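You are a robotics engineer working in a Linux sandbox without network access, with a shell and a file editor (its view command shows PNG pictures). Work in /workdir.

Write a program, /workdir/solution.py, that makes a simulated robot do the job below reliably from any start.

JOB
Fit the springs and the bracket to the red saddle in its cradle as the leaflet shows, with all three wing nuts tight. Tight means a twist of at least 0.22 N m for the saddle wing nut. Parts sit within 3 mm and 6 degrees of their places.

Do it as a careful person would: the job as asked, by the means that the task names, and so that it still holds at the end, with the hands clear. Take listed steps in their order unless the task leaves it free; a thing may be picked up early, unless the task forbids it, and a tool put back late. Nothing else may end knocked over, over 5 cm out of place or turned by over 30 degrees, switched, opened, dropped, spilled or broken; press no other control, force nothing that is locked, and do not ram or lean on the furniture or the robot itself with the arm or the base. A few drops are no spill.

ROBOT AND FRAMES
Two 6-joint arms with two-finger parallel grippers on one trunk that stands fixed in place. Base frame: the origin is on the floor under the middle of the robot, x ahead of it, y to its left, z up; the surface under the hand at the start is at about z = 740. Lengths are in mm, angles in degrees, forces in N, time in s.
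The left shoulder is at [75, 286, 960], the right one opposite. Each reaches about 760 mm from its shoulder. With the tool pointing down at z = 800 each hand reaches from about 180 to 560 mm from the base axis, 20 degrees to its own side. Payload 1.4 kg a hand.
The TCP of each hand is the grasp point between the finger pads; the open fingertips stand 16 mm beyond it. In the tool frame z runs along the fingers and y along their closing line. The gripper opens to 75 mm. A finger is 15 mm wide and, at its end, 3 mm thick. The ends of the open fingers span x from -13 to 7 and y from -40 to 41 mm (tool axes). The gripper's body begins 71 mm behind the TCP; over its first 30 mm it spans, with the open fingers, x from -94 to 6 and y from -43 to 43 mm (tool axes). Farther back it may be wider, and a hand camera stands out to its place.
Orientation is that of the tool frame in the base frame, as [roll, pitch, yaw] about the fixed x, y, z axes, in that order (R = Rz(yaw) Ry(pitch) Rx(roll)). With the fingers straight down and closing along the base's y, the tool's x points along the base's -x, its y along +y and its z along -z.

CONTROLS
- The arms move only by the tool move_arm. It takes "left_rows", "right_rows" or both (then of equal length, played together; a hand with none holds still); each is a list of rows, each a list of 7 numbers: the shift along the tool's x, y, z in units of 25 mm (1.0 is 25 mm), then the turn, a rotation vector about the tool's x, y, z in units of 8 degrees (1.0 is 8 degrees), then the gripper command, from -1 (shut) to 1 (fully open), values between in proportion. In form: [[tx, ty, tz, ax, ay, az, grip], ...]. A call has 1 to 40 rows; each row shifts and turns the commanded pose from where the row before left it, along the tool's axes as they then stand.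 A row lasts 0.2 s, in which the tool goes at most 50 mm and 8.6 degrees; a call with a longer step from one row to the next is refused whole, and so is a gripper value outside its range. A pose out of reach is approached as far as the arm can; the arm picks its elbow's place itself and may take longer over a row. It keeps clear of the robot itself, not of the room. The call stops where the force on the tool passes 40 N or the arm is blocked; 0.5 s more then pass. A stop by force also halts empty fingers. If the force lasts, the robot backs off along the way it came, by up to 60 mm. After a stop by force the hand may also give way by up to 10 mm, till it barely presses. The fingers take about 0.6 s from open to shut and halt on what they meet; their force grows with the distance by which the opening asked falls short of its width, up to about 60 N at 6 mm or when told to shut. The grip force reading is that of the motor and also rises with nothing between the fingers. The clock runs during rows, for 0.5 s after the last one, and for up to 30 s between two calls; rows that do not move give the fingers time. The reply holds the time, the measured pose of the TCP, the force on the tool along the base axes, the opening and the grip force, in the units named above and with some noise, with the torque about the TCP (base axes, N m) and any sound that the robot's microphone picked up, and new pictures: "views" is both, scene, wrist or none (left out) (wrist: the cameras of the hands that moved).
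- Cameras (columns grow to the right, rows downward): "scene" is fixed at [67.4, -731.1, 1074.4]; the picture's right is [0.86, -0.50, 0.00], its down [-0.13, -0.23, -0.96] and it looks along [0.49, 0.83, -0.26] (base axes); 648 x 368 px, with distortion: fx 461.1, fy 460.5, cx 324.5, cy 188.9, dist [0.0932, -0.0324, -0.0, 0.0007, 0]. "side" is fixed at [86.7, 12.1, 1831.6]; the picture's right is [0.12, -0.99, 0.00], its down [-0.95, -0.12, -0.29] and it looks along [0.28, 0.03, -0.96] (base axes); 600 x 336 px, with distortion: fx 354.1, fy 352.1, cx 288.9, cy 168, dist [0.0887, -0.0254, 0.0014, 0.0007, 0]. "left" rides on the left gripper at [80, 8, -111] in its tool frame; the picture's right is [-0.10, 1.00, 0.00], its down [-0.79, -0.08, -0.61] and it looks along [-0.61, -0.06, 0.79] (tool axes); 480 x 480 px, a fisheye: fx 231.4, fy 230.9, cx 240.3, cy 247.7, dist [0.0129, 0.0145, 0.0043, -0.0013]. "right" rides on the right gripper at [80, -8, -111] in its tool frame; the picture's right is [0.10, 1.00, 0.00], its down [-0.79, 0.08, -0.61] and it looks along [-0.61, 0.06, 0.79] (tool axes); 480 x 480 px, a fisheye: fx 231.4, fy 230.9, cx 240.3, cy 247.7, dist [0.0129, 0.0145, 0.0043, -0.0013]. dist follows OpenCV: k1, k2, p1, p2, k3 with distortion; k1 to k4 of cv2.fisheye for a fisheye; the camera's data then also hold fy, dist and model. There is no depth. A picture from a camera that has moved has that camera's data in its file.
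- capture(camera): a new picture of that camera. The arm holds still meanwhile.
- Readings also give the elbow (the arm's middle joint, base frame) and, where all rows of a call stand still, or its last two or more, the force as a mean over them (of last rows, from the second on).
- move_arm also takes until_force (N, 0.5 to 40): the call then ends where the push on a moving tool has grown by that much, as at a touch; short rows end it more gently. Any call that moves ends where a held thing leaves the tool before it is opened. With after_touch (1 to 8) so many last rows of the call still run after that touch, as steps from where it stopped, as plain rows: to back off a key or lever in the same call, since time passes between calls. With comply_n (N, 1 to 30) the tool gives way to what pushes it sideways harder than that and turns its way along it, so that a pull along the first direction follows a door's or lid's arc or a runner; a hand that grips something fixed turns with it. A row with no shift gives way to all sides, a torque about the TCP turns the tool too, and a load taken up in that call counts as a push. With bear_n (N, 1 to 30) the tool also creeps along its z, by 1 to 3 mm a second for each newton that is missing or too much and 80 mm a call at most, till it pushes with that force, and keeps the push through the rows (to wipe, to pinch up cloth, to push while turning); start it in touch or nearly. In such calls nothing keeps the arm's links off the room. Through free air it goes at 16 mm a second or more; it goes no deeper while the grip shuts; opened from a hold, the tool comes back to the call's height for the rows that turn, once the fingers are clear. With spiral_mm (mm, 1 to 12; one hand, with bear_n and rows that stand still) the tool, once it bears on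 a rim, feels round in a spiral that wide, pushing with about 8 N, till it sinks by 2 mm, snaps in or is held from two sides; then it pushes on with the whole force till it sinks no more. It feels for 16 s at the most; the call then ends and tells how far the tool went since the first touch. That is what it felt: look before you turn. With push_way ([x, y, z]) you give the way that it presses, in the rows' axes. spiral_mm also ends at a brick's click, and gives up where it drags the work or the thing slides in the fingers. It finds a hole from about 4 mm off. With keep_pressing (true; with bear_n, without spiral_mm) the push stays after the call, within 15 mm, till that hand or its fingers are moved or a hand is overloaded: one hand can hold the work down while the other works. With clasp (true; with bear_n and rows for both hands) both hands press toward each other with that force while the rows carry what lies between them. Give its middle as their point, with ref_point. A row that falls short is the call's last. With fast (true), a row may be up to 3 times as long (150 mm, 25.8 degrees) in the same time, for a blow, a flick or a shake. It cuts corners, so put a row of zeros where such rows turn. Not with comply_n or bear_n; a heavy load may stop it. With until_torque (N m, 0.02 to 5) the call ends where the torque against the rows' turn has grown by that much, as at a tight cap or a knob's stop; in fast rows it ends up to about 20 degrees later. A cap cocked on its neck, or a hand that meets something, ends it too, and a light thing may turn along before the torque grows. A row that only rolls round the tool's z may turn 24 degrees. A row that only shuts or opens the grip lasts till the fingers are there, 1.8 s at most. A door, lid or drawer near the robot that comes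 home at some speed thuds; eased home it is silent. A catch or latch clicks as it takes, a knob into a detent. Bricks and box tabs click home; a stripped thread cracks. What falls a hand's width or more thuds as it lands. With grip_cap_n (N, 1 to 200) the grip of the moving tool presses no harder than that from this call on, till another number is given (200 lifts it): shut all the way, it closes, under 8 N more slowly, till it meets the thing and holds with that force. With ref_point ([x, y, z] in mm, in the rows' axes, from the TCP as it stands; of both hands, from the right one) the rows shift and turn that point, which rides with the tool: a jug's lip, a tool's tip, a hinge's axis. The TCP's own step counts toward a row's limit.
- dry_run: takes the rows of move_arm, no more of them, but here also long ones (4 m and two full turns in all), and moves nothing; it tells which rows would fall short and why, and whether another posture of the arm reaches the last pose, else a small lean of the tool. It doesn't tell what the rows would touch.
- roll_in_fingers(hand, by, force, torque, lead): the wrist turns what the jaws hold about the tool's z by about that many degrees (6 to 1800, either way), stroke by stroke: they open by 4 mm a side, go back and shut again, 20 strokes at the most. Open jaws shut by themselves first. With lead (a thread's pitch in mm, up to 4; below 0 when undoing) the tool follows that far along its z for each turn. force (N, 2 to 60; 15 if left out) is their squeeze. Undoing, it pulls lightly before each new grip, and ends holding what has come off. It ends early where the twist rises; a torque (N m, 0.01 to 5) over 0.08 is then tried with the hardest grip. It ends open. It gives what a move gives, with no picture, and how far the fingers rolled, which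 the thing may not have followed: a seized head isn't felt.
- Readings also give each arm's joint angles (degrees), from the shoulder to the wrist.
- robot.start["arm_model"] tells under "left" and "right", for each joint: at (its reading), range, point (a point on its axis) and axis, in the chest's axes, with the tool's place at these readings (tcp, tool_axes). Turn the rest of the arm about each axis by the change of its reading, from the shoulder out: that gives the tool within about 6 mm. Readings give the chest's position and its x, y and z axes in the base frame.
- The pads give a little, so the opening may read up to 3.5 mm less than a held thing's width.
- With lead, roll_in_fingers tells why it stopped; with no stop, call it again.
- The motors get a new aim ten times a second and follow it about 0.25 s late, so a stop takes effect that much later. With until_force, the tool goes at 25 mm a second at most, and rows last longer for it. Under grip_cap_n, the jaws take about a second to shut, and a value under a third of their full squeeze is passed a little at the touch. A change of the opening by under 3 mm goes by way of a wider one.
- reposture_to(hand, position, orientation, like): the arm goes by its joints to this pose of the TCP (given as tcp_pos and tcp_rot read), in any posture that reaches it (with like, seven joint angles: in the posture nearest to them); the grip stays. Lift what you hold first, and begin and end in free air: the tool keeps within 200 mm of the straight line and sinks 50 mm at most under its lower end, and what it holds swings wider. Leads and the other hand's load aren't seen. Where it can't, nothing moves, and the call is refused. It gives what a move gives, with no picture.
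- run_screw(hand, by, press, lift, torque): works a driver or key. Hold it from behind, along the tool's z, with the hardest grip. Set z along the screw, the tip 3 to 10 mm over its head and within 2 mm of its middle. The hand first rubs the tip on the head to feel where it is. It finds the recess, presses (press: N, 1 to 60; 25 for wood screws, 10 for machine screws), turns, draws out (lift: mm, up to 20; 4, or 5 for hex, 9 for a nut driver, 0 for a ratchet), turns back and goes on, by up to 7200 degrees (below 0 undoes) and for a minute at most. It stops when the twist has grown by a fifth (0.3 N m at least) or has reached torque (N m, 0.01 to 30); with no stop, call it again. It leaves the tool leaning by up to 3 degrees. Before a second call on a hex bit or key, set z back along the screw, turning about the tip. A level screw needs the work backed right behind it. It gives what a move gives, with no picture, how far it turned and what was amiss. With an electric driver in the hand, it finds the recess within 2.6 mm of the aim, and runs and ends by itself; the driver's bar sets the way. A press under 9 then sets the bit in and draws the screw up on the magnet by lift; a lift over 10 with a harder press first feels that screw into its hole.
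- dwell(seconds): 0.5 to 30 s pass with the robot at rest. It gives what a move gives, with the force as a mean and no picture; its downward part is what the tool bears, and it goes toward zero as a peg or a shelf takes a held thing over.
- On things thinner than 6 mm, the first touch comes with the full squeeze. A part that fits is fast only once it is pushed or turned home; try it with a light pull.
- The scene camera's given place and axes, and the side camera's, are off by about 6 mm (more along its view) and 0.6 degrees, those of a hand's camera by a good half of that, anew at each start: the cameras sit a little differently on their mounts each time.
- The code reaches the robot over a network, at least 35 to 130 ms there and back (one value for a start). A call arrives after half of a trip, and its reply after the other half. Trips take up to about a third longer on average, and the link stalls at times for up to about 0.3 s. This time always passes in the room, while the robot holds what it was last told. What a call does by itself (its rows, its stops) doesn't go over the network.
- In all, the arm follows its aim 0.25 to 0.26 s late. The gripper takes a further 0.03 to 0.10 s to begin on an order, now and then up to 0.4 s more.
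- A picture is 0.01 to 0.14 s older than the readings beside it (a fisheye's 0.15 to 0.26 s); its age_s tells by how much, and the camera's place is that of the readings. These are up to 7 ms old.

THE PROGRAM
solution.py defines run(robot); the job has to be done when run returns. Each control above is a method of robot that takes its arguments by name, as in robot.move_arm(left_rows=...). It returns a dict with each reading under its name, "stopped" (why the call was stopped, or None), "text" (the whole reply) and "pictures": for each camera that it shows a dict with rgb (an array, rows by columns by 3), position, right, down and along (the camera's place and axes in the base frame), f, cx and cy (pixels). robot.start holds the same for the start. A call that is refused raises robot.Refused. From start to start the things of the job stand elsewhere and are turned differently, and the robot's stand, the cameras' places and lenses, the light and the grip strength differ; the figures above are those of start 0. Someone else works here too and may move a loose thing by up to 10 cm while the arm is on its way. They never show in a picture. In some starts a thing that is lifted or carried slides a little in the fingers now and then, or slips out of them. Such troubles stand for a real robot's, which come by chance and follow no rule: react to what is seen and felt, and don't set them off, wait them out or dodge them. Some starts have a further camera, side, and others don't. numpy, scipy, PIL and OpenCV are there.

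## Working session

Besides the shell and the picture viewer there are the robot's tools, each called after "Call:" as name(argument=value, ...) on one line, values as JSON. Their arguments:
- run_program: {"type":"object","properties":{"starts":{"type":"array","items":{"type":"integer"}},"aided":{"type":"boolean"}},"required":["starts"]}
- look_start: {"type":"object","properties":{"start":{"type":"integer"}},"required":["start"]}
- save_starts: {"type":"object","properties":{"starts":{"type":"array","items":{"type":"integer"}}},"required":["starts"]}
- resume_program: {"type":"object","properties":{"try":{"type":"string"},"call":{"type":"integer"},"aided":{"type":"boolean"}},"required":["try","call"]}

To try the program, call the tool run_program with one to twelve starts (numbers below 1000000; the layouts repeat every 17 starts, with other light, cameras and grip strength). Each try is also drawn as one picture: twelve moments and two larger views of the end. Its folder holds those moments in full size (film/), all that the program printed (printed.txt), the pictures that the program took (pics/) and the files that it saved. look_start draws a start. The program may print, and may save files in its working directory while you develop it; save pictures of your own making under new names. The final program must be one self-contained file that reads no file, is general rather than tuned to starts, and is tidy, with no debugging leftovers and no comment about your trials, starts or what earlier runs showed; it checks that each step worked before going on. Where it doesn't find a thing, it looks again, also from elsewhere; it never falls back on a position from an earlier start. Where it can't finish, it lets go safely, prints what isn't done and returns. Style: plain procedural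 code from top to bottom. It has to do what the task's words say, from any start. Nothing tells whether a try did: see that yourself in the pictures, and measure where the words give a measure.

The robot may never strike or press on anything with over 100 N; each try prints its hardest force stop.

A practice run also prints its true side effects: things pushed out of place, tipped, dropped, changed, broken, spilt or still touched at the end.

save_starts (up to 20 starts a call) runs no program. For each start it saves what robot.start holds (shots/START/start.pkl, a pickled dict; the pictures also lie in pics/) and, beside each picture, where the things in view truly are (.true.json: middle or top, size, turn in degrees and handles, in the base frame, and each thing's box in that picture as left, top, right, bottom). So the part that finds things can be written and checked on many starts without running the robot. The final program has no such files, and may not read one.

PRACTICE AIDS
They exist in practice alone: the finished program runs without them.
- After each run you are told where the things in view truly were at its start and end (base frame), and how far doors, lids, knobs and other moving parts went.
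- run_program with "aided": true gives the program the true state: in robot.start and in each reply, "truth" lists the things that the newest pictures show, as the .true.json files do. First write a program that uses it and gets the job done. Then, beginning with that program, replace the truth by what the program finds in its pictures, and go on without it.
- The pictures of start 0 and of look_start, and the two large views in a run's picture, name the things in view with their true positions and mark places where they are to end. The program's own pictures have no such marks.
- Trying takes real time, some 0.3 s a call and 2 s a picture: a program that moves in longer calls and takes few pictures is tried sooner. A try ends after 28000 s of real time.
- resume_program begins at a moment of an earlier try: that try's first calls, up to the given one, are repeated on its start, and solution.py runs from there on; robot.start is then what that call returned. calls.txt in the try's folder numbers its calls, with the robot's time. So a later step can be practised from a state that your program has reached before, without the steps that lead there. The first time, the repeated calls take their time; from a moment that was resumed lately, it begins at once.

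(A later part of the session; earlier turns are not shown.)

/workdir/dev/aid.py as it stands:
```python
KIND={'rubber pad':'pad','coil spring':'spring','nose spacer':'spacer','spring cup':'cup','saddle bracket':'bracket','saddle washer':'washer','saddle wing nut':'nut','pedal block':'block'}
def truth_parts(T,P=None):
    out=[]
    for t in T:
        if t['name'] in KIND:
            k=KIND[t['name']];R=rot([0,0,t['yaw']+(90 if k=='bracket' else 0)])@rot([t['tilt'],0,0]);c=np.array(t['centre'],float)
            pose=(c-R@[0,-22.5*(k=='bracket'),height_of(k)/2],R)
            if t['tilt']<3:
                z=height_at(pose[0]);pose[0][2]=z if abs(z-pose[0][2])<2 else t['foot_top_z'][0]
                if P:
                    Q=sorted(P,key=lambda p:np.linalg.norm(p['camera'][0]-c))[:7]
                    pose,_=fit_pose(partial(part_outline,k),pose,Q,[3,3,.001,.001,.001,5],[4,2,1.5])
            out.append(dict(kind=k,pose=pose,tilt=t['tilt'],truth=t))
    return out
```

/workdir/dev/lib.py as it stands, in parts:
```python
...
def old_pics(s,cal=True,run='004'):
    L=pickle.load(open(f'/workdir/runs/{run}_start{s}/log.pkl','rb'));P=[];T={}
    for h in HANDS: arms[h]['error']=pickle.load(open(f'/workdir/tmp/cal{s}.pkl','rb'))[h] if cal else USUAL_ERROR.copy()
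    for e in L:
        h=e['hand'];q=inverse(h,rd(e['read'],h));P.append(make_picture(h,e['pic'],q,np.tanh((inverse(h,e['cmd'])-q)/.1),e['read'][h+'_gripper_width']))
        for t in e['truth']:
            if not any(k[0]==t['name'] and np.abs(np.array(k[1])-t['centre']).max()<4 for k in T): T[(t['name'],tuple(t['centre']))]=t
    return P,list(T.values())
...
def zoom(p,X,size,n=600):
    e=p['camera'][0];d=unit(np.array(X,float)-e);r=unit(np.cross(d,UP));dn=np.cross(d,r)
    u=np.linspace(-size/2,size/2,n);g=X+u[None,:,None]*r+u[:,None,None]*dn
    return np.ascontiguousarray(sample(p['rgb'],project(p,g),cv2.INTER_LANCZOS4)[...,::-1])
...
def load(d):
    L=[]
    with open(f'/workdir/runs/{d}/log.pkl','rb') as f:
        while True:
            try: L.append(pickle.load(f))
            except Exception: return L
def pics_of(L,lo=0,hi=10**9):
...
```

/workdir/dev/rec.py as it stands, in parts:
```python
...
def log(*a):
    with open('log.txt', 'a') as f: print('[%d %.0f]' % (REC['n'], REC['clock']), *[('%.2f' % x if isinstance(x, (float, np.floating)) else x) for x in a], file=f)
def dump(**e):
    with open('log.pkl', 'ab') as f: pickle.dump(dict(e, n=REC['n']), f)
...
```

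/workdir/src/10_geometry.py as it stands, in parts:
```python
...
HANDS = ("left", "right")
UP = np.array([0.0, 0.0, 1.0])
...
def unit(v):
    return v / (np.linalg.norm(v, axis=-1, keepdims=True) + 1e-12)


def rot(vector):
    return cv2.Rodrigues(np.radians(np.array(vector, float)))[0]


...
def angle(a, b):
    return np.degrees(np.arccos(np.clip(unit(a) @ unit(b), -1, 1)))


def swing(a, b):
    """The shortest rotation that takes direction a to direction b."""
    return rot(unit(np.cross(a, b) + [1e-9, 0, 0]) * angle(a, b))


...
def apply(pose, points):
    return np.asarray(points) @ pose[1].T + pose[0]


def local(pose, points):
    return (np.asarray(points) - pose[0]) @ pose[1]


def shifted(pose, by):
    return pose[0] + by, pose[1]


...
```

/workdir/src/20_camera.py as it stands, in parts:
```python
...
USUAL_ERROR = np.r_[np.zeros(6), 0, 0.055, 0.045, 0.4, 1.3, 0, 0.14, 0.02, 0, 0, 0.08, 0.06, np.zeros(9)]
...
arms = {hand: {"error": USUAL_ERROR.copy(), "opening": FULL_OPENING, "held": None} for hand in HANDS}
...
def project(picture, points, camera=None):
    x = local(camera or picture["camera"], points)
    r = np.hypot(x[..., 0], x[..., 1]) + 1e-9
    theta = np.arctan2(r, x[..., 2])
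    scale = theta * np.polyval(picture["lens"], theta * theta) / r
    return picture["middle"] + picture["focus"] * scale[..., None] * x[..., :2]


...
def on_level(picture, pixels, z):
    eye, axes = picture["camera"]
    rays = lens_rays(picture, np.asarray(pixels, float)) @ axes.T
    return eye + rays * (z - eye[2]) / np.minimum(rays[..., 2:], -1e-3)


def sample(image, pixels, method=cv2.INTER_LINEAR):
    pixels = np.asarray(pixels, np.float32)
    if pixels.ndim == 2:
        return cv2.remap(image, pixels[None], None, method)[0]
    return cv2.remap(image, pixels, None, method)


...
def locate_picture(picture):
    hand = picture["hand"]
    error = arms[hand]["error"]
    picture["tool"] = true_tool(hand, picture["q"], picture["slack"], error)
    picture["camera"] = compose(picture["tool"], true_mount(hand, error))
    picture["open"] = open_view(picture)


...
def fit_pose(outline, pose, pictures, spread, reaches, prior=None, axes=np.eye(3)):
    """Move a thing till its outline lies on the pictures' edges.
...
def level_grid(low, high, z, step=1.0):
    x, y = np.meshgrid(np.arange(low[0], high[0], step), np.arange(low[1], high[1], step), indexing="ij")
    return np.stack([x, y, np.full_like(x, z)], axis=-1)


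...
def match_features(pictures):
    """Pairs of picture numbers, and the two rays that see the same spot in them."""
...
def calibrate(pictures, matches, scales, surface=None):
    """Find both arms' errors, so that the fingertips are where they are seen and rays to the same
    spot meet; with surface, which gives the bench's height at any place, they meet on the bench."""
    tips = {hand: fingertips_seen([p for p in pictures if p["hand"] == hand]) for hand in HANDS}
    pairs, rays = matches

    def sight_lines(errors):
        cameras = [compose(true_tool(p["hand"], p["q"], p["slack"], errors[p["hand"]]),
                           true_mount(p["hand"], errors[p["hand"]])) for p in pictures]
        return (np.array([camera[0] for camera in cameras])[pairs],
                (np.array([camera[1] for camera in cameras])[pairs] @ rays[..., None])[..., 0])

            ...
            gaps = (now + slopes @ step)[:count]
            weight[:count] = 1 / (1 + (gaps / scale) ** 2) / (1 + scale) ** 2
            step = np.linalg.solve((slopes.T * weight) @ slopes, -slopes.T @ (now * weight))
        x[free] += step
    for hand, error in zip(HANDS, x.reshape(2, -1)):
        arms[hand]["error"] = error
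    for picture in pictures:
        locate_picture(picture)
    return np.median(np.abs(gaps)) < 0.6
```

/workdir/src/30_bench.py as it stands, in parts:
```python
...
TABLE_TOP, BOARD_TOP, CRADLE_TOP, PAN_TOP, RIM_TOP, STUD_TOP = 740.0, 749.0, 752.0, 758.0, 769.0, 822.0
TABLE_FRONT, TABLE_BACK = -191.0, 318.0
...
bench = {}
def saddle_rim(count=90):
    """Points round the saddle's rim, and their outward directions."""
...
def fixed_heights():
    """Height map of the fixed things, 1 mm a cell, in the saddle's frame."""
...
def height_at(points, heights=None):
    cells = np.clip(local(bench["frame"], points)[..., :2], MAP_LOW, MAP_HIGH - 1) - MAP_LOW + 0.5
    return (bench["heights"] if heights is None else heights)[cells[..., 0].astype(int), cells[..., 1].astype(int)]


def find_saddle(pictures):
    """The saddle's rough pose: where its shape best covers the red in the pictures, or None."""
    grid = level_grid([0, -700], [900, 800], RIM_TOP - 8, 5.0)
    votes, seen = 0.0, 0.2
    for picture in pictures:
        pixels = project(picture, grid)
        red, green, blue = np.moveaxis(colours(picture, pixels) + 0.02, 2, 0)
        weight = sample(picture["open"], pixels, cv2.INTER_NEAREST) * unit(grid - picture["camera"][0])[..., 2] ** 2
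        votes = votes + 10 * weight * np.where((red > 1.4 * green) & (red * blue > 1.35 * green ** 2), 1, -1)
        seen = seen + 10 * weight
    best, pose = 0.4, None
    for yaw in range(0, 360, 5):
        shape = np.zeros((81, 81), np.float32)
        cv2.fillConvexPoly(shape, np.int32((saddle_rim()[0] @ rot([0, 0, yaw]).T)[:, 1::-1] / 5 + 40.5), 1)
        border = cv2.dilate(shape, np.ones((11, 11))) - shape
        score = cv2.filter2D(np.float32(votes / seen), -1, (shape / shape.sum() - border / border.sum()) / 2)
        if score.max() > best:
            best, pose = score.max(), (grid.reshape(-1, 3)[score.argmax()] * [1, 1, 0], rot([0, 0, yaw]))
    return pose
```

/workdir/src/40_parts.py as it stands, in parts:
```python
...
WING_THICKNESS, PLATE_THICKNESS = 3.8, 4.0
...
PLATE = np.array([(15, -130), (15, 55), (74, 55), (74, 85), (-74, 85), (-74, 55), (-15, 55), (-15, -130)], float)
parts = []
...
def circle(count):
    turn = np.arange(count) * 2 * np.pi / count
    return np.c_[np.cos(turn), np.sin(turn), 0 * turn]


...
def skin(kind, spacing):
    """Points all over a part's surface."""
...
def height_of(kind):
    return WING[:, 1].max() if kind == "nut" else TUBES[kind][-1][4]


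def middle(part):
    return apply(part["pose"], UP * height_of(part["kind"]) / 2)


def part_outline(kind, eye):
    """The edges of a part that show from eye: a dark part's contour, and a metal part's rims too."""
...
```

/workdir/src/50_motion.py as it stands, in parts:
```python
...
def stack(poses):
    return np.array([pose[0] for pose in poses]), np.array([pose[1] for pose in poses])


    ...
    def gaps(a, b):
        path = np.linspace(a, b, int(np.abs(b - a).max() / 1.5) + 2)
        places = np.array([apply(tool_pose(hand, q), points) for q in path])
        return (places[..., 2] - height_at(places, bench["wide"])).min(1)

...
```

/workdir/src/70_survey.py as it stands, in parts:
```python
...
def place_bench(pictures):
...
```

```bash
cd /workdir; cat > src/45_finding.py <<'E'
# ---------------------------------------------------------------- finding parts in pictures

LOOKS = {"pad": 0, "cup": 1, "bracket": 3}
PATCH_STEP = 1.5


def evidence(picture):
    """Maps that are positive where the picture shows something black, brass, steel or any of these,
    negative where it shows the wood or the saddle, and zero where the background is unknown."""
    if "evidence" not in picture:
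        size = picture["open"].shape
        pixels = np.stack(np.meshgrid(np.arange(1.5, size[1], 4), np.arange(1.5, size[0], 4)), axis=-1)
        ground = height_at(on_level(picture, pixels, TABLE_TOP + 5))
        for z in (790, 830, 870):
            ground[(height_at(on_level(picture, pixels, z)) > z) & (picture["camera"][0][2] > z)] = 0
        ground = cv2.resize(ground, size[::-1], interpolation=cv2.INTER_NEAREST)
        known = cv2.erode(picture["open"] * (ground > 0) * (ground < 780), np.ones((5, 5))) > 0
        light = cv2.dilate(ground, np.ones((15, 15))) > TABLE_TOP
        shades = np.log(picture["smooth"] / np.float32(255 * 128) + 0.04)
        warmth, green = shades @ np.float32([1, 0, -1]), shades @ np.float32([-0.7, 1, -0.3])
        maps = np.zeros((*size, 4), np.float32)
        for region in (known & light, known & ~light):
            wood = region & (ground < PAN_TOP) & (green > -0.15)
            if wood.sum() > 500:
                greener = green[region] - np.median(green[wood])
                odd = np.maximum(1 - warmth[region] / np.median(warmth[wood]), 0) / 0.25 + greener / 0.04 - 1.3
                black = (np.median(shades[wood, 1]) - shades[region, 1] - 0.45) / 0.15
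                brass = (greener - 0.075) / 0.025
                looks = np.c_[np.maximum(black, -0.3), brass, np.minimum(-brass, np.maximum(-black, 0.4)), odd]
                maps[region] = np.minimum(looks, odd[:, None])
        picture["evidence"] = np.int16(100 * np.clip(maps, -1, 1))
    return picture["evidence"]


def likeness(picture, kind, points):
    return sample(evidence(picture), project(picture, points))[..., LOOKS.get(kind, 2)] / np.float32(100)


def silhouette(picture, part):
    mask = np.zeros_like(picture["open"])
    pixels = np.int32(np.clip(project(picture, apply(part["pose"], skin(part["kind"], 0.8))) + 0.5, 0, len(mask) - 1))
    mask[pixels[:, 1], pixels[:, 0]] = 1
    return cv2.morphologyEx(mask, cv2.MORPH_CLOSE, np.ones((3, 3)))


def explain(pictures, part):
    """Take a known part out of the pictures' evidence."""
    for picture in pictures:
        maps, covered = evidence(picture), cv2.dilate(silhouette(picture, part), np.ones((5, 5))) > 0
        maps[covered] = np.minimum(maps[covered][:, 3:], 0)


def best_views(pictures, place, count=6):
    """The nearest pictures that show the place, from as many sides as can be."""
    ring = place + 20 * circle(12)
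    sights = np.array([place - picture["camera"][0] for picture in pictures])
    shown = np.array([(likeness(picture, "bracket", ring) != 0).mean() for picture in pictures])
    merit, chosen = (shown > 0.3) * shown / np.linalg.norm(sights, axis=1), []
    while len(chosen) < count and merit.max() > 0:
        chosen.append(merit.argmax())
        merit *= np.minimum(1, 0.6 + angle(sights, sights[chosen[-1]]) / 50)
        merit[chosen[-1]] = 0
    return [pictures[i] for i in chosen]


@cache
def attitudes(kind):
    """The orientations in which a loose part may lie, the upright ones first."""
    found = []
    for tilt in np.arange(0, {"block": 1, "pad": 181, "cup": 181, "nut": 181}.get(kind, 91), 22.5):
        for heading in np.linspace(0, 360, int(15.5 * np.sin(np.radians(tilt))) + 1, endpoint=False):
            found += [rot(heading * UP) @ rot([0, tilt, 0]) @ rot(spin * UP)
                      for spin in range(0, 180, 180 if kind != "nut" else 30 if tilt else 15)]
    return np.array(found)


def match_shape(kind, place, views):
    """The poses near the place in which the part's silhouette covers most of what looks like it:
    the best of all and the best upright one, each with the area gained."""
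    turns, centre = attitudes(kind), UP * height_of(kind) / 2
    bodies = np.float32((skin(kind, PATCH_STEP) - centre) @ np.swapaxes(turns, 1, 2))
    depths = -bodies[..., 2].min(1)
    flat = level_grid(place[:2] - 20, place[:2] + 21, 0, 2.0).reshape(-1, 3)
    ground = np.clip(height_at(flat), TABLE_TOP, RIM_TOP)
    levels = np.arange(ground.min() + depths.min(), ground.max() + depths.max() + 1.6, 3.0)
    spots = (flat + levels[:, None, None] * UP).reshape(-1, 3)
    half, origin = int(np.linalg.norm(bodies[0], axis=1).max() * 1.15 / PATCH_STEP) + 1, spots.mean(0)
    gain = np.zeros((len(spots), len(turns)), np.float32)
    for view in views:
        sight = origin - view["camera"][0]
        axes = np.float32(swing(UP, sight))

        def cells(offsets, reach):
            seen = offsets @ axes
            flat = seen[..., :2] / (PATCH_STEP + seen[..., 2:] * np.float32(PATCH_STEP / np.linalg.norm(sight)))
            flat = np.int32(np.clip(flat, -reach, reach) + (reach + 0.5))
            return flat[..., 0] * (2 * reach + 1) + flat[..., 1]

        side = PATCH_STEP * (half + 20)
        patch = likeness(view, kind, origin + level_grid([-side] * 2, [side + 1] * 2, 0, PATCH_STEP) @ axes.T)
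        shapes = np.zeros((len(turns), (2 * half + 1) ** 2), np.float32)
        np.put_along_axis(shapes, cells(bodies, half), 1, axis=1)
        windows = np.lib.stride_tricks.sliding_window_view(patch, (2 * half + 1,) * 2)
        gain += (windows.reshape(41 * 41, -1) @ shapes.T)[cells(spots - origin, 20)]
    lowest = spots[:, 2:] - depths
    gain[(lowest < ground.min() - 1.6) | (lowest > ground.max() + 1.6)] = -np.inf
    found = []
    for choice in (gain, gain[:, turns[:, 2, 2] > 0.99]):
        spot, turn = np.unravel_index(choice.argmax(), choice.shape)
        found.append({"kind": kind, "pose": (spots[spot] - turns[turn] @ centre, turns[turn]),
                      "gain": choice.max() * PATCH_STEP ** 2 / len(views)})
    return found[:1 + (found[0]["gain"] > found[1]["gain"])]


def tilt_of(part):
    return angle(part["pose"][1][:, 2], UP)


def refine(part, views):
    """Fit the part to the edges in the pictures, and set it on what lies under it."""
    kind, outline = part["kind"], partial(part_outline, part["kind"])
    part["pose"], part["support"] = fit_pose(outline, part["pose"], views, [3, 3, 3, 10, 10, 10], [5, 4, 3, 2, 1.5])
    body = apply(part["pose"], skin(kind, 2))
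    ground = np.maximum(height_at(body), TABLE_TOP)
    if tilt_of(part) < (12 if np.ptp(ground) < 1 else 4) and abs((body[:, 2] - ground).min()) < 4:
        level = np.r_[part["pose"][0][:2], ground[np.abs(body[:, 2] - ground).argmin()]]
        upright = level, swing(part["pose"][1][:, 2], UP) @ part["pose"][1]
        part["pose"], part["support"] = fit_pose(outline, upright, views, [3, 3, 1e-3, 1e-3, 1e-3, 10], [3, 2, 1.5])
    return part


def identify(place, kinds, pictures):
    """The part, of one of these kinds, that the pictures show near the place, or None."""
    views = best_views(pictures, place)
    if len(views) < 2:
        return None
    guesses = sorted([g for kind in kinds for g in match_shape(kind, place, views)], key=lambda g: -g["gain"])
    guesses = [refine(g, views) for g in guesses[:4] if g["gain"] > max(60, 0.7 * guesses[0]["gain"])]
    for g in guesses: DBG.append((place, g))
    return max(guesses, key=lambda g: g["gain"] * (0.2 + g["support"]), default=None)


def find_parts(pictures, kinds):
    """All the parts of these kinds that the pictures show and that are not known yet."""
    for part in parts:
        explain(pictures, part)
    flat = apply(bench["frame"], level_grid([TABLE_FRONT, -620], [TABLE_BACK, 440], 0, 3.0))
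    flat[..., 2] = height_at(flat)
    layers = np.array([flat + z * UP for z in (3, 12, 38)])
    untried, found = np.tile((flat[..., 2] > 0) & (flat[..., 2] <= PAN_TOP), (3, 1, 1)), []
    while untried.any():
        places, votes, seen = layers[untried], 0.0, 0.3
        for picture in pictures:
            odd = np.concatenate([likeness(picture, "bracket", some) for some in np.array_split(places, len(places) // 30000 + 1)])
            weight = 200 / np.linalg.norm(places - picture["camera"][0], axis=1)
            votes, seen = votes + weight ** 2 * odd, seen + weight ** 2 * (odd != 0)
        filled = np.zeros(untried.shape, np.float32)
        filled[untried] = np.maximum(votes / seen, 0) * (seen > 1)
        untried &= filled > 0
        mass = cv2.GaussianBlur(np.moveaxis(filled, 0, 2), (0, 0), 2.5)
        if mass.max() < 0.12:
            break
        row, column, layer = np.unravel_index(mass.argmax(), mass.shape)
        place = layers[layer, row, column]
        part = identify(place, kinds, pictures)
        DBG.append((place, mass.max()))
        untried &= np.linalg.norm(layers - place, axis=3) > 12
        if part:
            found.append(part)
            explain(pictures, part)
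    return found
DBG = []


E
cat > dev/t_find.py <<'E'
import sys;sys.path.insert(0,'dev')
from lib import *
exec(open('dev/aid.py').read())
LAY=pickle.load(open('tmp/layouts.pkl','rb'))
V='-v' in sys.argv
for d in [a for a in sys.argv[1:] if a[0]!='-']:
    L=load(d);P=pics_of(L,0,59);T=LAY[int(d.split('start')[1])%17];t0=time.time();DBG.clear()
    F=find_parts(P,['pad','spring','spacer','cup','washer','nut','block'])
    print(d,'%.1f s'%(time.time()-t0))
    for pl,g in DBG:
        if isinstance(g,dict): print('    ',g['kind'],middle(g).round(),'t%.0f g%.0f s%.2f'%(tilt_of(g),g['gain'],g['support']),'*'*any(g is f for f in F),end='')
        else:
            t=min(T,key=lambda t:np.linalg.norm(t['centre'][:2]-pl[:2]));print('\n^',pl.round(),'%.2f'%g,KIND[t['name']],t['centre'],t['tilt'])
E
python dev/t_find.py 007_start37
```

```text
007_start37 29.3 s
     spacer [372. 483. 754.] t87 g603 s0.19      spring [371. 485. 753.] t81 g586 s0.25 *     pad [372. 495. 752.] t134 g438 s0.14 
^ [378. 503. 743.] 0.87 bracket [464.0, 495.0, 777.0] 0
     nut [410. 499. 743.] t109 g281 s0.24      spacer [410. 499. 746.] t93 g247 s0.40 *     pad [436. 499. 745.] t8 g239 s0.31 
^ [414. 500. 743.] 0.80 bracket [464.0, 495.0, 777.0] 0
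     pad [ 485. -104.  756.] t0 g497 s0.75 *     pad [ 485. -104.  756.] t0 g468 s0.75 
^ [ 486. -106.  752.] 0.79 pad [486.0, -103.0, 755.0] 0
     pad [441.  -6. 750.] t13 g434 s0.45      pad [441.  -6. 747.] t0 g403 s0.52 *
^ [441.  -7. 743.] 0.76 pad [442.0, -5.0, 746.0] 0
     cup [682. -60. 746.] t17 g220 s0.40 *     cup [683. -59. 745.] t0 g156 s0.62 
^ [690. -58. 743.] 0.75 cup [687.0, -57.0, 745.0] 0
     pad [471. 497. 743.] t8 g305 s0.29 *
^ [474. 494. 743.] 0.74 bracket [464.0, 495.0, 777.0] 0
     spacer [374. 530. 753.] t97 g196 s0.30 *     spring [375. 530. 757.] t65 g178 s0.26      nut [377. 537. 749.] t103 g149 s0.30 
^ [375. 536. 743.] 0.74 bracket [464.0, 495.0, 777.0] 0
     spacer [ 282. -243.  758.] t63 g358 s0.35      spring [ 282. -243.  758.] t67 g355 s0.36      nut [ 288. -240.  755.] t46 g293 s0.52 *
^ [ 288. -241.  752.] 0.73 spring [288.0, -241.0, 754.0] 90
     spacer [ 411. -263.  762.] t0 g382 s0.59 *     spring [ 412. -263.  760.] t0 g299 s0.35 
^ [ 411. -265.  778.] 0.73 spacer [413.0, -262.0, 762.0] 0
     spacer [ 571. -211.  765.] t0 g495 s0.57 *     spring [ 571. -211.  769.] t0 g474 s0.50      nut [ 572. -212.  768.] t89 g362 s0.50 
^ [ 570. -211.  787.] 0.72 spring [572.0, -210.0, 769.0] 0
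     pad [532. 490. 743.] t9 g288 s0.29 *
^ [516. 488. 743.] 0.72 bracket [464.0, 495.0, 777.0] 0
     pad [ 644. -145.  752.] t36 g186 s0.64 *
^ [ 639. -145.  752.] 0.68 pad [645.0, -144.0, 753.0] 32
     cup [ 500. -292.  751.] t169 g305 s0.42      cup [ 500. -292.  745.] t0 g254 s0.65 *
^ [ 498. -289.  752.] 0.64 cup [501.0, -290.0, 745.0] 0
     spacer [367. 455. 749.] t88 g238 s0.36      spring [367. 454. 749.] t91 g222 s0.43 *     nut [365. 446. 753.] t103 g195 s0.27      washer [367. 447. 740.] t14 g178 s0.27 
^ [366. 443. 743.] 0.64 bracket [464.0, 495.0, 777.0] 0
     block [ 444. -337.  776.] t0 g601 s0.42 *     spacer [ 444. -339.  764.] t27 g585 s0.36      spacer [ 443. -338.  762.] t0 g575 s0.41      spring [ 445. -339.  760.] t0 g531 s0.38 
^ [ 444. -337.  778.] 0.63 block [445.0, -335.0, 776.0] 0
     nut [376.   1. 751.] t76 g319 s0.54 *
^ [378.  -4. 752.] 0.58 nut [378.0, 1.0, 749.0] 85
     washer [350. -77. 750.] t0 g220 s0.70 *
^ [351. -79. 752.] 0.52 washer [351.0, -77.0, 750.0] 0
     washer [ 425. -171.  755.] t22 g228 s0.75 *     washer [ 425. -171.  755.] t21 g189 s0.76 
^ [ 426. -169.  752.] 0.49 washer [427.0, -169.0, 754.0] 24
     washer [502. 489. 741.] t21 g86 s0.21 *
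^ [498. 488. 743.] 0.49 bracket [464.0, 495.0, 777.0] 0
     spring [611. 399. 761.] t19 g413 s0.26      block [635. 404. 781.] t7 g413 s0.21      spacer [617. 403. 762.] t36 g411 s0.30 *     spring [611. 399. 761.] t4 g387 s0.20 
^ [615. 410. 752.] 0.46 bracket [464.0, 495.0, 777.0] 0
     washer [562. 485. 741.] t0 g64 s0.39 *
^ [561. 482. 743.] 0.41 bracket [464.0, 495.0, 777.0] 0
     washer [ 323. -133.  758.] t55 g97 s0.45 *
^ [ 324. -133.  761.] 0.40 nut [325.0, -133.0, 760.0] 0

^ [378. 572. 743.] 0.38 bracket [464.0, 495.0, 777.0] 0
     washer [ 553. -102.  760.] t51 g61 s0.35 *
^ [ 552. -100.  761.] 0.35 nut [554.0, -100.0, 760.0] 0
     washer [423. -61. 755.] t45 g164 s0.55 *
^ [423. -61. 752.] 0.34 washer [425.0, -60.0, 756.0] 41
     spacer [658. 410. 788.] t70 g349 s0.20      spring [651. 409. 793.] t26 g342 s0.30 *     spring [649. 411. 793.] t2 g319 s0.25      spacer [652. 412. 793.] t1 g311 s0.23 
^ [666. 419. 778.] 0.30 bracket [464.0, 495.0, 777.0] 0
     pad [378. 563. 746.] t0 g73 s0.37 *     washer [380. 563. 747.] t3 g64 s0.23 
^ [381. 554. 778.] 0.29 bracket [464.0, 495.0, 777.0] 0
     pad [440. 502. 753.] t87 g93 s0.22 *
^ [444. 503. 778.] 0.27 bracket [464.0, 495.0, 777.0] 0

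^ [ 576. -358.  778.] 0.18 cup [501.0, -290.0, 745.0] 0
     spacer [ 600. -318.  759.] t91 g79 s0.36      spring [ 600. -323.  759.] t92 g77 s0.40 *     nut [ 598. -306.  754.] t42 g69 s0.38 
^ [ 579. -304.  778.] 0.17 cup [501.0, -290.0, 745.0] 0

^ [ 567. -391.  778.] 0.15 cup [501.0, -290.0, 745.0] 0

^ [ 567. -418.  778.] 0.12 cup [501.0, -290.0, 745.0] 0

^ [ 282. -235.  778.] 0.12 spring [288.0, -241.0, 754.0] 90
```

```bash
cd /workdir; python - <<'E'
s=open('src/20_camera.py').read()
s=s.replace('''    return np.median(np.abs(gaps)) < 0.6
''','''    gaps = np.abs(gaps[:len(pairs)])
    return [p for i, p in enumerate(pictures) if np.median(np.r_[gaps[(pairs == i).any(1)], 0]) < 1.5]

''').replace('''they meet on the bench."""''','''they meet on the bench.
    Returns the pictures that agree with the others."""''')
open('src/20_camera.py','w').write(s)
s=open('src/45_finding.py').read()
s=s.replace("np.clip(maps, -1, 1)","np.clip(maps, WOOD_LOOKS, 1)").replace("PATCH_STEP = 1.5","WOOD_LOOKS = np.float32([-1, -0.7, -0.35, -1])\nPATCH_STEP = 1.5")
s=s.replace("maps[covered] = np.minimum(maps[covered][:, 3:], 0)","maps[covered & (maps[..., 3] > 0)] = 0")
s=s.replace('''def find_parts(''','''def find_bracket(pictures):
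    grid = level_grid(bench["frame"][0][:2] - 280, bench["frame"][0][:2] + [300, 600], TABLE_TOP + PLATE_THICKNESS, 4.0)
    votes, seen = 0.0, 0.05
    for picture in pictures:
        odd = likeness(picture, "bracket", grid)
        weight = (200 / np.linalg.norm(grid - picture["camera"][0], axis=2)) ** 4
        votes, seen = votes + weight * odd, seen + weight * (odd != 0)
    pose = place_shape(PLATE, votes / seen, grid, 0.55)
    return pose and refine({"kind": "bracket", "pose": (shifted(pose, TABLE_TOP * UP))},
                           best_views(pictures, pose[0] + TABLE_TOP * UP, 3))


def find_parts(''')
open('src/45_finding.py','w').write(s)
s=open('src/30_bench.py').read()
i=s.index('    best, pose = 0.4, None')
s=s[:i]+'''    return place_shape(saddle_rim()[0][:, :2], votes / seen, grid, 0.4)


'''
s=s.replace('''def find_saddle(''','''def place_shape(polygon, votes, grid, least):
    """The pose on the floor at which the votes are highest within the polygon and lowest round it."""
    step, pose = grid[1, 0, 0] - grid[0, 0, 0], None
    for yaw in range(0, 360, 4):
        shape = np.zeros((81, 81), np.float32)
        cv2.fillPoly(shape, [np.int32((polygon @ rot(yaw * UP)[:2, :2].T)[:, ::-1] / step + 40.5)], 1)
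        border = cv2.dilate(shape, np.ones((11, 11))) - shape
        score = cv2.filter2D(np.float32(votes), -1, (shape / shape.sum() - border / border.sum()) / 2)
        if score.max() > least:
            least, pose = score.max(), (grid.reshape(-1, 3)[score.argmax()] * [1, 1, 0], rot(yaw * UP))
    return pose


def find_saddle(''')
open('src/30_bench.py','w').write(s)
E
cat >> dev/lib.py <<'E'
def good_pics(d):
    f=f'/workdir/tmp/good_{d}.pkl'
    if d[:3]=='004': P=old_pics(int(d[9:]),False)[0][::1]
    else:
        L=load(d);c=[e for e in L if e['kind']=='cal'];P=pics_of(L,0,c[0]['n'] if c else 59)
    if 'heights' not in bench: bench['heights']=fixed_heights()
    if not os.path.exists(f):
        if d[:3]=='004': keep=set(np.random.default_rng(0).permutation(len(P))[:32]);Q=[p for i,p in enumerate(P) if i in keep]
        else: Q=P
        for h in HANDS: arms[h]['error']=USUAL_ERROR.copy()
        for p in Q: locate_picture(p)
        calibrate(Q,match_features(Q),(10,5,2,1));m=match_features(Q);place_bench(calibrate(Q,m,(5,2,1)));G=calibrate(Q,m,(3,1.5,.7,.4,.4),height_at);place_bench(G)
        near=[p for p in G if np.linalg.norm(p["camera"][0]-bench["frame"][0]-STUD_TOP*UP)<330]
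        bench["saddle"],_=fit_pose(studs_outline,bench["saddle"],near,[3,3,1e-3,1e-3,1e-3,1],[4,3,2,1.5])
        pickle.dump(dict(good=[i for i,p in enumerate(P) if any(p is g for g in G)],error={h:arms[h]['error'] for h in HANDS},frame=bench['frame'],saddle=bench['saddle']),open(f,'wb'))
    c=pickle.load(open(f,'rb'));bench.update(frame=c['frame'],saddle=c['saddle'])
    for h in HANDS: arms[h]['error']=c['error'][h]
    P=[P[i] for i in c['good']]
    for p in P: locate_picture(p)
    return P
ALL=['006_start17','006_start18','006_start24','006_start27','004_start22','004_start29']+[f'007_start{s}' for s in (35,36,37,38,40,42,43,45,47,48,49,50)]
E
cat > tmp/t.py <<'E'
import sys;sys.path.insert(0,'dev')
from lib import *
for d in ALL[int(sys.argv[1])::2]:
    t=time.time();P=good_pics(d);print(d,len(P),bench['frame'][0],bench['saddle'][0],round(time.time()-t),flush=True)
E
export OMP_NUM_THREADS=1 OPENBLAS_NUM_THREADS=1; python tmp/t.py 0 & python tmp/t.py 1; wait
```

```text
006_start18 28 [514.44 139.92   0.  ] [514.77 140.54  -0.  ] 24
006_start17 24 [465.45 191.03   0.  ] [465.62 191.13  -0.  ] 30
006_start27 28 [361.91 240.72   0.  ] [362.75 240.97  -0.  ] 31
006_start24 28 [412.15 240.91   0.  ] [413.2  241.43  -0.  ] 31
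004_start29 31 [513.31  39.52  -0.  ] [514.51  39.82   0.  ] 34
004_start22 32 [464.27 189.55  -0.  ] [465.25 190.49   0.  ] 37
007_start36 26 [512.52  90.48  -0.  ] [513.47  91.16  -0.  ] 27
007_start35 28 [515.08 140.65   0.  ] [515.21 141.26  -0.  ] 30
007_start38 28 [464.08 190.01   0.  ] [464.97 190.64  -0.  ] 30
007_start37 28 [464.27 190.42   0.  ] [465.02 190.91  -0.  ] 32
007_start42 28 [464.72 190.54   0.  ] [465.15 191.06  -0.  ] 28
007_start40 28 [462.85 191.2    0.  ] [463.73 191.48   0.  ] 28
007_start45 26 [463.26 190.24   0.  ] [464.2  190.95   0.  ] 29
007_start43 27 [462.52 140.56   0.  ] [463.43 141.03  -0.  ] 28
007_start48 28 [413.26 240.76  -0.  ] [413.78 241.39  -0.  ] 25
007_start47 27 [512.43 141.27  -0.  ] [513.24 142.18  -0.  ] 30
007_start50 28 [464.12 140.09   0.  ] [464.97 140.67  -0.  ] 23
007_start49 28 [460.86 192.35  -0.  ] [462.13 192.3   -0.  ] 23
```

```bash
cd /workdir; cat > dev/t_find.py <<'E'
import sys;sys.path.insert(0,'dev')
from lib import *
exec(open('dev/aid.py').read())
LAY=pickle.load(open('tmp/layouts.pkl','rb'))
V='-v' in sys.argv
A=[a for a in sys.argv[1:] if a[0]!='-']
for d in (ALL[int(A[0])::2] if A[0] in '01' else A):
    P=good_pics(d);T=LAY[int(d.split('start')[1])%17];t0=time.time();DBG.clear();parts.clear()
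    b=find_bracket(P);parts.append(b)
    F=[b]+find_parts(P,['pad','spring','spacer','cup','washer','nut','block'])
    pickle.dump(F,open(f'tmp/parts_{d}.pkl','wb'))
    out=['== %s %.1f s'%(d,time.time()-t0)];used=set();errs=[]
    sh=lambda g:'%s%s t%.0f g%.0f s%.2f'%(g['kind'],middle(g).round().astype(int).tolist(),tilt_of(g),g.get('gain',0),g['support'])
    for g in F:
        i=min(range(len(T)),key=lambda i:np.linalg.norm(T[i]['centre']-middle(g)));t=T[i];c=apply(g['pose'],[0,-22.5*(g['kind']=='bracket'),height_of(g['kind'])/2]);e=np.linalg.norm(t['centre']-c)
        tl=tilt_of(g);tl=min(tl,180-tl) if g['kind'] in('spring','spacer','washer') else tl
        ok=KIND[t['name']]==g['kind'] and e<6 and abs(tl-t['tilt'])<7
        if e<15: used.add(i)
        if ok: errs.append(g['support'])
        if V or not ok:
            pl=[p for p,k in DBG if k is g]
            out.append('  '+sh(g)+(' TRUE %s %s %d'%(KIND[t['name']],t['centre'],t['tilt']) if e<25 else ' FALSE')+' | '+'; '.join('%s t%.0f g%.0f s%.2f'%(k['kind'],tilt_of(k),k['gain'],k['support']) for p,k in DBG if pl and p is pl[0] and isinstance(k,dict) and k is not g and e<25))
    out+=['  MISSED %s %s'%(t['name'],t['centre']) for i,t in enumerate(T) if i not in used]
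    out[0]+=' min support %.2f'%min(errs)
    print('\n'.join(out),flush=True)
E
export OMP_NUM_THREADS=1 OPENBLAS_NUM_THREADS=1; python dev/t_find.py 0 > tmp/o0 & python dev/t_find.py 1 > tmp/o1; wait; cat tmp/o0 tmp/o1
```

```text
== 006_start17 21.8 s min support 0.39
  pad[643, -156, 750] t138 g82 s0.43 TRUE pad [646.0, -154.0, 753.0] 28 | washer t25 g70 s0.40
  cup[705, -222, 747] t24 g110 s0.43 TRUE cup [708.0, -221.0, 745.0] 0 | 
  nut[327, -290, 751] t17 g191 s0.56 TRUE nut [328.0, -288.0, 751.0] 0 | nut t10 g185 s0.50; washer t57 g159 s0.45
  spacer[612, 387, 762] t7 g208 s0.20 FALSE | 
  spring[589, 20, 774] t30 g108 s0.26 FALSE | 
  nut[588, -391, 757] t159 g102 s0.28 FALSE | 
  nut[588, -337, 760] t123 g62 s0.29 FALSE | 
  spacer[604, 330, 755] t93 g100 s0.36 FALSE | 
== 006_start24 19.7 s min support 0.29
  spacer[631, -62, 750] t94 g642 s0.46 TRUE spring [635.0, -62.0, 754.0] 90 | spring t89 g631 s0.40; spring t0 g567 s0.31; spacer t0 g559 s0.35
  spacer[571, 461, 758] t61 g517 s0.36 FALSE | 
  spacer[612, 469, 786] t66 g451 s0.22 FALSE | 
  washer[525, -44, 753] t29 g76 s0.34 TRUE nut [526.0, -43.0, 760.0] 0 | 
  washer[269, -60, 758] t49 g94 s0.42 TRUE nut [274.0, -58.0, 760.0] 0 | nut t0 g81 s0.50
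  nut[537, -315, 757] t154 g83 s0.32 FALSE | 
== 004_start22 22.6 s min support 0.41
  pad[614, -246, 740] t173 g391 s0.81 TRUE pad [618.0, -244.0, 746.0] 0 | pad t0 g328 s0.68
  spring[534, 1, 762] t48 g589 s0.41 TRUE spring [535.0, 3.0, 762.0] 57 | spacer t42 g586 s0.38; nut t160 g498 s0.46; spring t1 g465 s0.34
  washer[583, -88, 751] t33 g91 s0.42 TRUE nut [580.0, -87.0, 760.0] 0 | 
  washer[695, -160, 748] t63 g87 s0.46 TRUE nut [697.0, -158.0, 751.0] 0 | washer t0 g62 s0.44
  spacer[605, -337, 746] t100 g249 s0.28 FALSE | 
  spacer[597, -395, 758] t94 g99 s0.35 FALSE | 
  spacer[599, 84, 756] t89 g189 s0.36 FALSE | 
  spacer[603, 161, 752] t91 g128 s0.32 FALSE | 
  spring[605, -6, 762] t25 g155 s0.32 FALSE | 
== 007_start35 26.3 s min support 0.49
  spring[649, -47, 766] t83 g206 s0.27 FALSE | 
  spring[654, 124, 753] t92 g156 s0.32 FALSE | 
  spacer[632, 243, 778] t85 g127 s0.40 FALSE | 
  nut[645, -399, 753] t157 g77 s0.35 FALSE | 
  spring[650, 44, 757] t88 g137 s0.40 FALSE | 
  spacer[655, 327, 766] t16 g160 s0.26 FALSE | 
  spacer[651, -7, 754] t89 g114 s0.37 FALSE | 
  spacer[634, 175, 775] t86 g107 s0.35 FALSE | 
  nut[641, 286, 753] t69 g98 s0.45 FALSE | 
== 007_start37 19.5 s min support 0.42
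  nut[288, -240, 755] t46 g306 s0.52 TRUE spring [288.0, -241.0, 754.0] 90 | spring t65 g389 s0.32; spacer t63 g386 s0.35; spacer t0 g292 s0.41
  nut[376, 1, 751] t75 g364 s0.54 TRUE nut [378.0, 1.0, 749.0] 85 | 
  spacer[615, 403, 758] t62 g456 s0.39 FALSE | 
  spacer[657, 413, 787] t68 g390 s0.21 FALSE | 
  spacer[597, -377, 761] t93 g63 s0.39 FALSE | 
  spacer[599, -318, 759] t92 g92 s0.41 FALSE | 
== 007_start40 19.7 s min support 0.36
  spacer[556, -66, 771] t0 g702 s0.41 TRUE spring [557.0, -65.0, 769.0] 0 | spring t0 g693 s0.40
  pad[709, -133, 739] t171 g244 s0.74 TRUE pad [712.0, -134.0, 746.0] 0 | pad t8 g197 s0.70
  spacer[506, -134, 766] t1 g696 s0.56 TRUE spring [507.0, -134.0, 769.0] 0 | spring t0 g688 s0.51
  cup[666, -216, 746] t17 g231 s0.43 TRUE cup [670.0, -219.0, 745.0] 0 | cup t0 g195 s0.43
  nut[494, -5, 756] t31 g157 s0.43 TRUE nut [497.0, -3.0, 752.0] 7 | nut t11 g154 s0.33; washer t31 g145 s0.46; washer t25 g126 s0.47
  spring[594, 19, 768] t95 g135 s0.26 FALSE | 
  spacer[587, 94, 776] t47 g95 s0.33 FALSE | 
  nut[587, 169, 761] t57 g77 s0.37 FALSE | 
  spacer[611, 390, 760] t60 g177 s0.30 FALSE | 
  spacer[584, 212, 777] t86 g70 s0.31 FALSE | 
  spacer[600, -349, 758] t91 g68 s0.38 FALSE | 
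== 007_start43 20.1 s min support 0.41
  pad[585, -159, 755] t14 g320 s0.48 TRUE pad [585.0, -159.0, 755.0] 0 | pad t0 g293 s0.48
  washer[722, -142, 743] t34 g65 s0.45 TRUE nut [717.0, -145.0, 751.0] 0 | 
  spacer[592, -33, 766] t58 g170 s0.31 FALSE | 
  nut[587, 39, 760] t65 g98 s0.36 FALSE | 
  spacer[608, 338, 760] t59 g204 s0.31 FALSE | 
  nut[583, 174, 762] t152 g85 s0.36 FALSE | 
  spacer[601, 272, 753] t91 g130 s0.34 FALSE | 
  MISSED spring cup [536.0, -65.0, 749.0]
== 007_start47 19.1 s min support 0.46
  pad[553, -82, 749] t173 g367 s0.64 TRUE pad [556.0, -83.0, 755.0] 0 | pad t6 g308 s0.66
  pad[714, -129, 738] t174 g172 s0.73 TRUE pad [717.0, -130.0, 746.0] 0 | pad t6 g135 s0.79
  spacer[606, -321, 761] t0 g646 s0.43 TRUE spring [604.0, -321.0, 760.0] 0 | spring t0 g636 s0.43; block t0 g510 s0.30
  spacer[495, -386, 762] t0 g431 s0.41 TRUE block [495.0, -385.0, 776.0] 0 | spacer t26 g437 s0.36; spring t20 g421 s0.37; spring t0 g412 s0.42
  spacer[653, 330, 763] t42 g224 s0.32 FALSE | 
  spacer[633, -34, 777] t50 g94 s0.32 FALSE | 
  spacer[651, 125, 751] t92 g120 s0.33 FALSE | 
  spacer[650, 268, 753] t88 g146 s0.35 FALSE | 
  spacer[646, 43, 757] t87 g107 s0.36 FALSE | 
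  spacer[653, 185, 751] t91 g86 s0.44 FALSE | 
== 007_start49 21.0 s min support 0.35
  pad[325, -56, 756] t23 g493 s0.65 TRUE pad [330.0, -55.0, 755.0] 0 | pad t0 g454 s0.69
  cup[697, -96, 748] t21 g147 s0.33 TRUE cup [710.0, -94.0, 745.0] 0 | 
  spacer[322, -207, 770] t0 g596 s0.50 TRUE spring [324.0, -204.0, 769.0] 0 | spring t0 g577 s0.49
  pad[729, -232, 740] t166 g111 s0.45 TRUE pad [739.0, -234.0, 746.0] 0 | washer t33 g101 s0.41; pad t11 g82 s0.53
  spacer[594, 17, 760] t98 g144 s0.27 FALSE | 
  spacer[599, 346, 752] t90 g175 s0.31 FALSE | 
  spacer[584, 93, 774] t47 g96 s0.35 FALSE | 
  nut[578, 196, 770] t61 g83 s0.32 FALSE | 
  spacer[598, 290, 753] t90 g118 s0.31 FALSE | 
  spacer[599, 226, 752] t85 g97 s0.40 FALSE | 
  spring[604, 388, 762] t20 g131 s0.24 FALSE | 
== 006_start18 26.0 s min support 0.38
  spacer[749, -185, 762] t0 g705 s0.45 TRUE spring [751.0, -185.0, 760.0] 0 | spring t0 g689 s0.46; block t0 g623 s0.24; nut t86 g500 s0.51
  washer[764, -138, 749] t86 g75 s0.45 TRUE nut [758.0, -137.0, 751.0] 0 | 
  washer[519, -259, 759] t41 g72 s0.37 TRUE nut [521.0, -257.0, 760.0] 0 | 
  spacer[651, 38, 753] t89 g173 s0.34 FALSE | 
  spacer[653, 141, 750] t92 g154 s0.31 FALSE | 
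  spring[652, -43, 754] t90 g186 s0.35 FALSE | 
  spacer[650, 315, 754] t89 g185 s0.36 FALSE | 
  spacer[650, 239, 755] t87 g128 s0.33 FALSE | 
  spacer[642, -387, 766] t91 g64 s0.38 FALSE | 
  spacer[655, 90, 750] t93 g97 s0.34 FALSE | 
  spring[628, 194, 786] t70 g81 s0.33 FALSE | 
== 006_start27 21.2 s min support 0.37
  pad[215, -35, 749] t150 g358 s0.74 TRUE pad [215.0, -34.0, 753.0] 29 | 
  spring[502, 434, 765] t58 g115 s0.32 FALSE | 
  cup[503, 50, 768] t52 g110 s0.20 FALSE | 
  MISSED rubber pad [269.0, -220.0, 746.0]
== 004_start29 18.8 s min support 0.38
  pad[634, -259, 749] t171 g222 s0.69 TRUE pad [637.0, -261.0, 755.0] 0 | 
  cup[619, -319, 754] t13 g215 s0.48 TRUE cup [622.0, -320.0, 754.0] 0 | 
  pad[784, -249, 740] t170 g147 s0.67 TRUE pad [789.0, -252.0, 746.0] 0 | 
  spring[781, -319, 758] t10 g476 s0.37 TRUE spring [782.0, -323.0, 760.0] 0 | spacer t0 g482 s0.36; block t0 g455 s0.19; nut t113 g378 s0.42
  block[673, 244, 775] t12 g262 s0.24 FALSE | 
== 007_start36 20.7 s min support 0.41
  pad[593, -157, 753] t7 g240 s0.67 TRUE pad [592.0, -157.0, 755.0] 0 | pad t12 g242 s0.49
  pad[553, -270, 748] t172 g294 s0.77 TRUE pad [553.0, -270.0, 755.0] 0 | pad t0 g262 s0.59
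  spacer[484, -379, 761] t0 g629 s0.48 TRUE spring [482.0, -377.0, 760.0] 0 | spring t0 g625 s0.45
  spacer[536, -123, 764] t0 g702 s0.54 TRUE spring [536.0, -123.0, 769.0] 0 | spring t0 g699 s0.45; nut t88 g501 s0.45
  nut[366, -337, 750] t111 g395 s0.48 TRUE nut [367.0, -334.0, 747.0] 120 | nut t0 g280 s0.29
  spring[651, 279, 761] t48 g231 s0.28 FALSE | 
  spacer[651, 215, 752] t90 g148 s0.37 FALSE | 
  spring[652, 164, 754] t98 g95 s0.36 FALSE | 
== 007_start38 20.0 s min support 0.39
  pad[687, -127, 739] t174 g173 s0.76 TRUE pad [691.0, -125.0, 746.0] 0 | pad t5 g158 s0.78
  spacer[593, 4, 773] t24 g211 s0.29 FALSE | 
  nut[590, -370, 752] t151 g156 s0.44 FALSE | 
  washer[534, -182, 761] t48 g83 s0.41 TRUE nut [539.0, -182.0, 760.0] 0 | 
  spacer[601, -422, 752] t94 g112 s0.37 FALSE | 
  spacer[599, -318, 756] t88 g149 s0.39 FALSE | 
  spacer[589, 61, 772] t94 g96 s0.31 FALSE | 
== 007_start42 22.3 s min support 0.39
  pad[735, -83, 739] t172 g153 s0.77 TRUE pad [738.0, -82.0, 746.0] 0 | washer t30 g128 s0.48; washer t26 g119 s0.52
  spacer[695, -226, 762] t0 g668 s0.49 TRUE spring [697.0, -225.0, 760.0] 0 | spring t0 g660 s0.48; block t0 g559 s0.23; nut t112 g489 s0.50
  spacer[365, -297, 761] t0 g662 s0.45 TRUE spring [366.0, -295.0, 760.0] 0 | spring t0 g646 s0.45
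  spacer[598, 15, 762] t100 g151 s0.28 FALSE | 
  washer[576, -154, 753] t28 g89 s0.39 TRUE nut [573.0, -155.0, 760.0] 0 | nut t30 g65 s0.31
  spacer[602, -350, 755] t90 g134 s0.29 FALSE | 
  nut[587, 69, 760] t154 g83 s0.40 FALSE | 
  nut[587, 160, 763] t159 g71 s0.38 FALSE | 
  spacer[614, 389, 760] t58 g168 s0.35 FALSE | 
  spring[604, -419, 754] t92 g79 s0.37 FALSE | 
== 007_start45 18.7 s min support 0.40
  nut[478, -244, 754] t134 g451 s0.56 TRUE spring [482.0, -244.0, 754.0] 90 | spacer t69 g568 s0.40; spring t71 g554 s0.42; spring t0 g427 s0.38
  pad[634, -257, 739] t171 g267 s0.77 TRUE pad [636.0, -255.0, 746.0] 0 | pad t0 g189 s0.67
  pad[718, -177, 739] t172 g171 s0.76 TRUE pad [722.0, -176.0, 746.0] 0 | pad t6 g124 s0.81
  spacer[556, 5, 762] t66 g535 s0.43 TRUE spring [555.0, 3.0, 762.0] 57 | spring t66 g536 s0.40; nut t89 g436 s0.52; spring t0 g424 s0.35
  nut[309, -97, 761] t4 g184 s0.43 TRUE nut [311.0, -96.0, 751.0] 0 | washer t49 g151 s0.50
  nut[458, -294, 753] t22 g114 s0.46 TRUE nut [460.0, -292.0, 751.0] 0 | washer t49 g107 s0.37; nut t0 g102 s0.46; washer t21 g80 s0.47
  spacer[597, -320, 759] t92 g90 s0.40 FALSE | 
  spacer[587, -380, 772] t91 g98 s0.34 FALSE | 
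  spacer[592, 165, 770] t91 g76 s0.38 FALSE | 
  spacer[590, 22, 773] t91 g99 s0.31 FALSE | 
== 007_start48 19.0 s min support 0.33
  pad[652, -30, 739] t171 g179 s0.65 TRUE pad [656.0, -29.0, 746.0] 0 | 
  cup[543, -181, 743] t16 g302 s0.39 TRUE cup [545.0, -182.0, 745.0] 0 | cup t0 g292 s0.34
  washer[411, 47, 754] t76 g130 s0.38 TRUE nut [414.0, 48.0, 753.0] 17 | nut t21 g146 s0.31; nut t9 g139 s0.31; washer t25 g110 s0.37
  spring[554, 46, 762] t59 g190 s0.28 FALSE | 
  spacer[550, 394, 754] t91 g162 s0.30 FALSE | 
  nut[529, -355, 769] t154 g120 s0.31 FALSE | 
  spacer[544, -282, 768] t90 g101 s0.39 FALSE | 
  spacer[551, 330, 752] t89 g135 s0.38 FALSE | 
== 007_start50 16.3 s min support 0.37
  bracket[453, 435, 777] t0 g0 s0.64 FALSE | 
  pad[360, -231, 756] t13 g476 s0.71 TRUE pad [360.0, -230.0, 755.0] 0 | pad t0 g462 s0.71
  spacer[603, -379, 754] t92 g90 s0.32 FALSE | 
  spacer[590, -35, 783] t63 g149 s0.28 FALSE | 
  spacer[608, 336, 763] t28 g192 s0.28 FALSE | 
  spacer[603, 283, 753] t90 g139 s0.30 FALSE | 
  spacer[590, 25, 775] t92 g72 s0.29 FALSE | 
  nut[588, -459, 759] t122 g80 s0.30 FALSE | 
  MISSED saddle bracket [388.0, 459.0, 777.0]
```

```bash
cd /workdir; cat > dev/patches.py <<'E'
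import sys;sys.path.insert(0,'dev')
from lib import *
rows=[]
for a in sys.argv[1:]:
    d,c=a.split(':');c=np.array(eval(c),float);P=good_pics(d);F=pickle.load(open(f'tmp/parts_{d}.pkl','rb'));g=min(F,key=lambda g:np.linalg.norm(middle(g)-c))
    V=best_views(P,c);ims=[];ev=[]
    for p in V:
        im=zoom(p,c,64,150);e=zoom(dict(p,rgb=np.uint8(evidence(p)[...,:3]+128)),c,64,150);ey=p['camera'][0];dd=unit(c-ey);r=unit(np.cross(dd,UP));dn=np.cross(dd,r)
        X=apply(g['pose'],part_outline(g['kind'],local(g['pose'],ey))[0][0])-ey;X=X/(X@dd)[:,None]*np.linalg.norm(c-ey)
        for u,v in zip(X@r,X@dn): cv2.circle(im,(int(75+u*150/64),int(75+v*150/64)),0,(0,255,0),-1)
        ims.append(im);ev.append(e)
    ims+=[ims[0]*0]*(6-len(V));ev+=[ims[0]*0]*(6-len(V));rows.append(np.hstack(ims+ev))
cv2.imwrite('tmp/a.png',np.vstack(rows))
E
rm -f tmp/a.png; python dev/patches.py 007_start45:636,-255,746 007_start45:722,-176,746 007_start36:553,-270,755 007_start45:482,-244,754 007_start38:539,-182,760 007_start43:717,-145,751 007_start49:705,-94,745 007_start40:557,-65,769 007_start48:414,48,753
```

```text
(no output)
```

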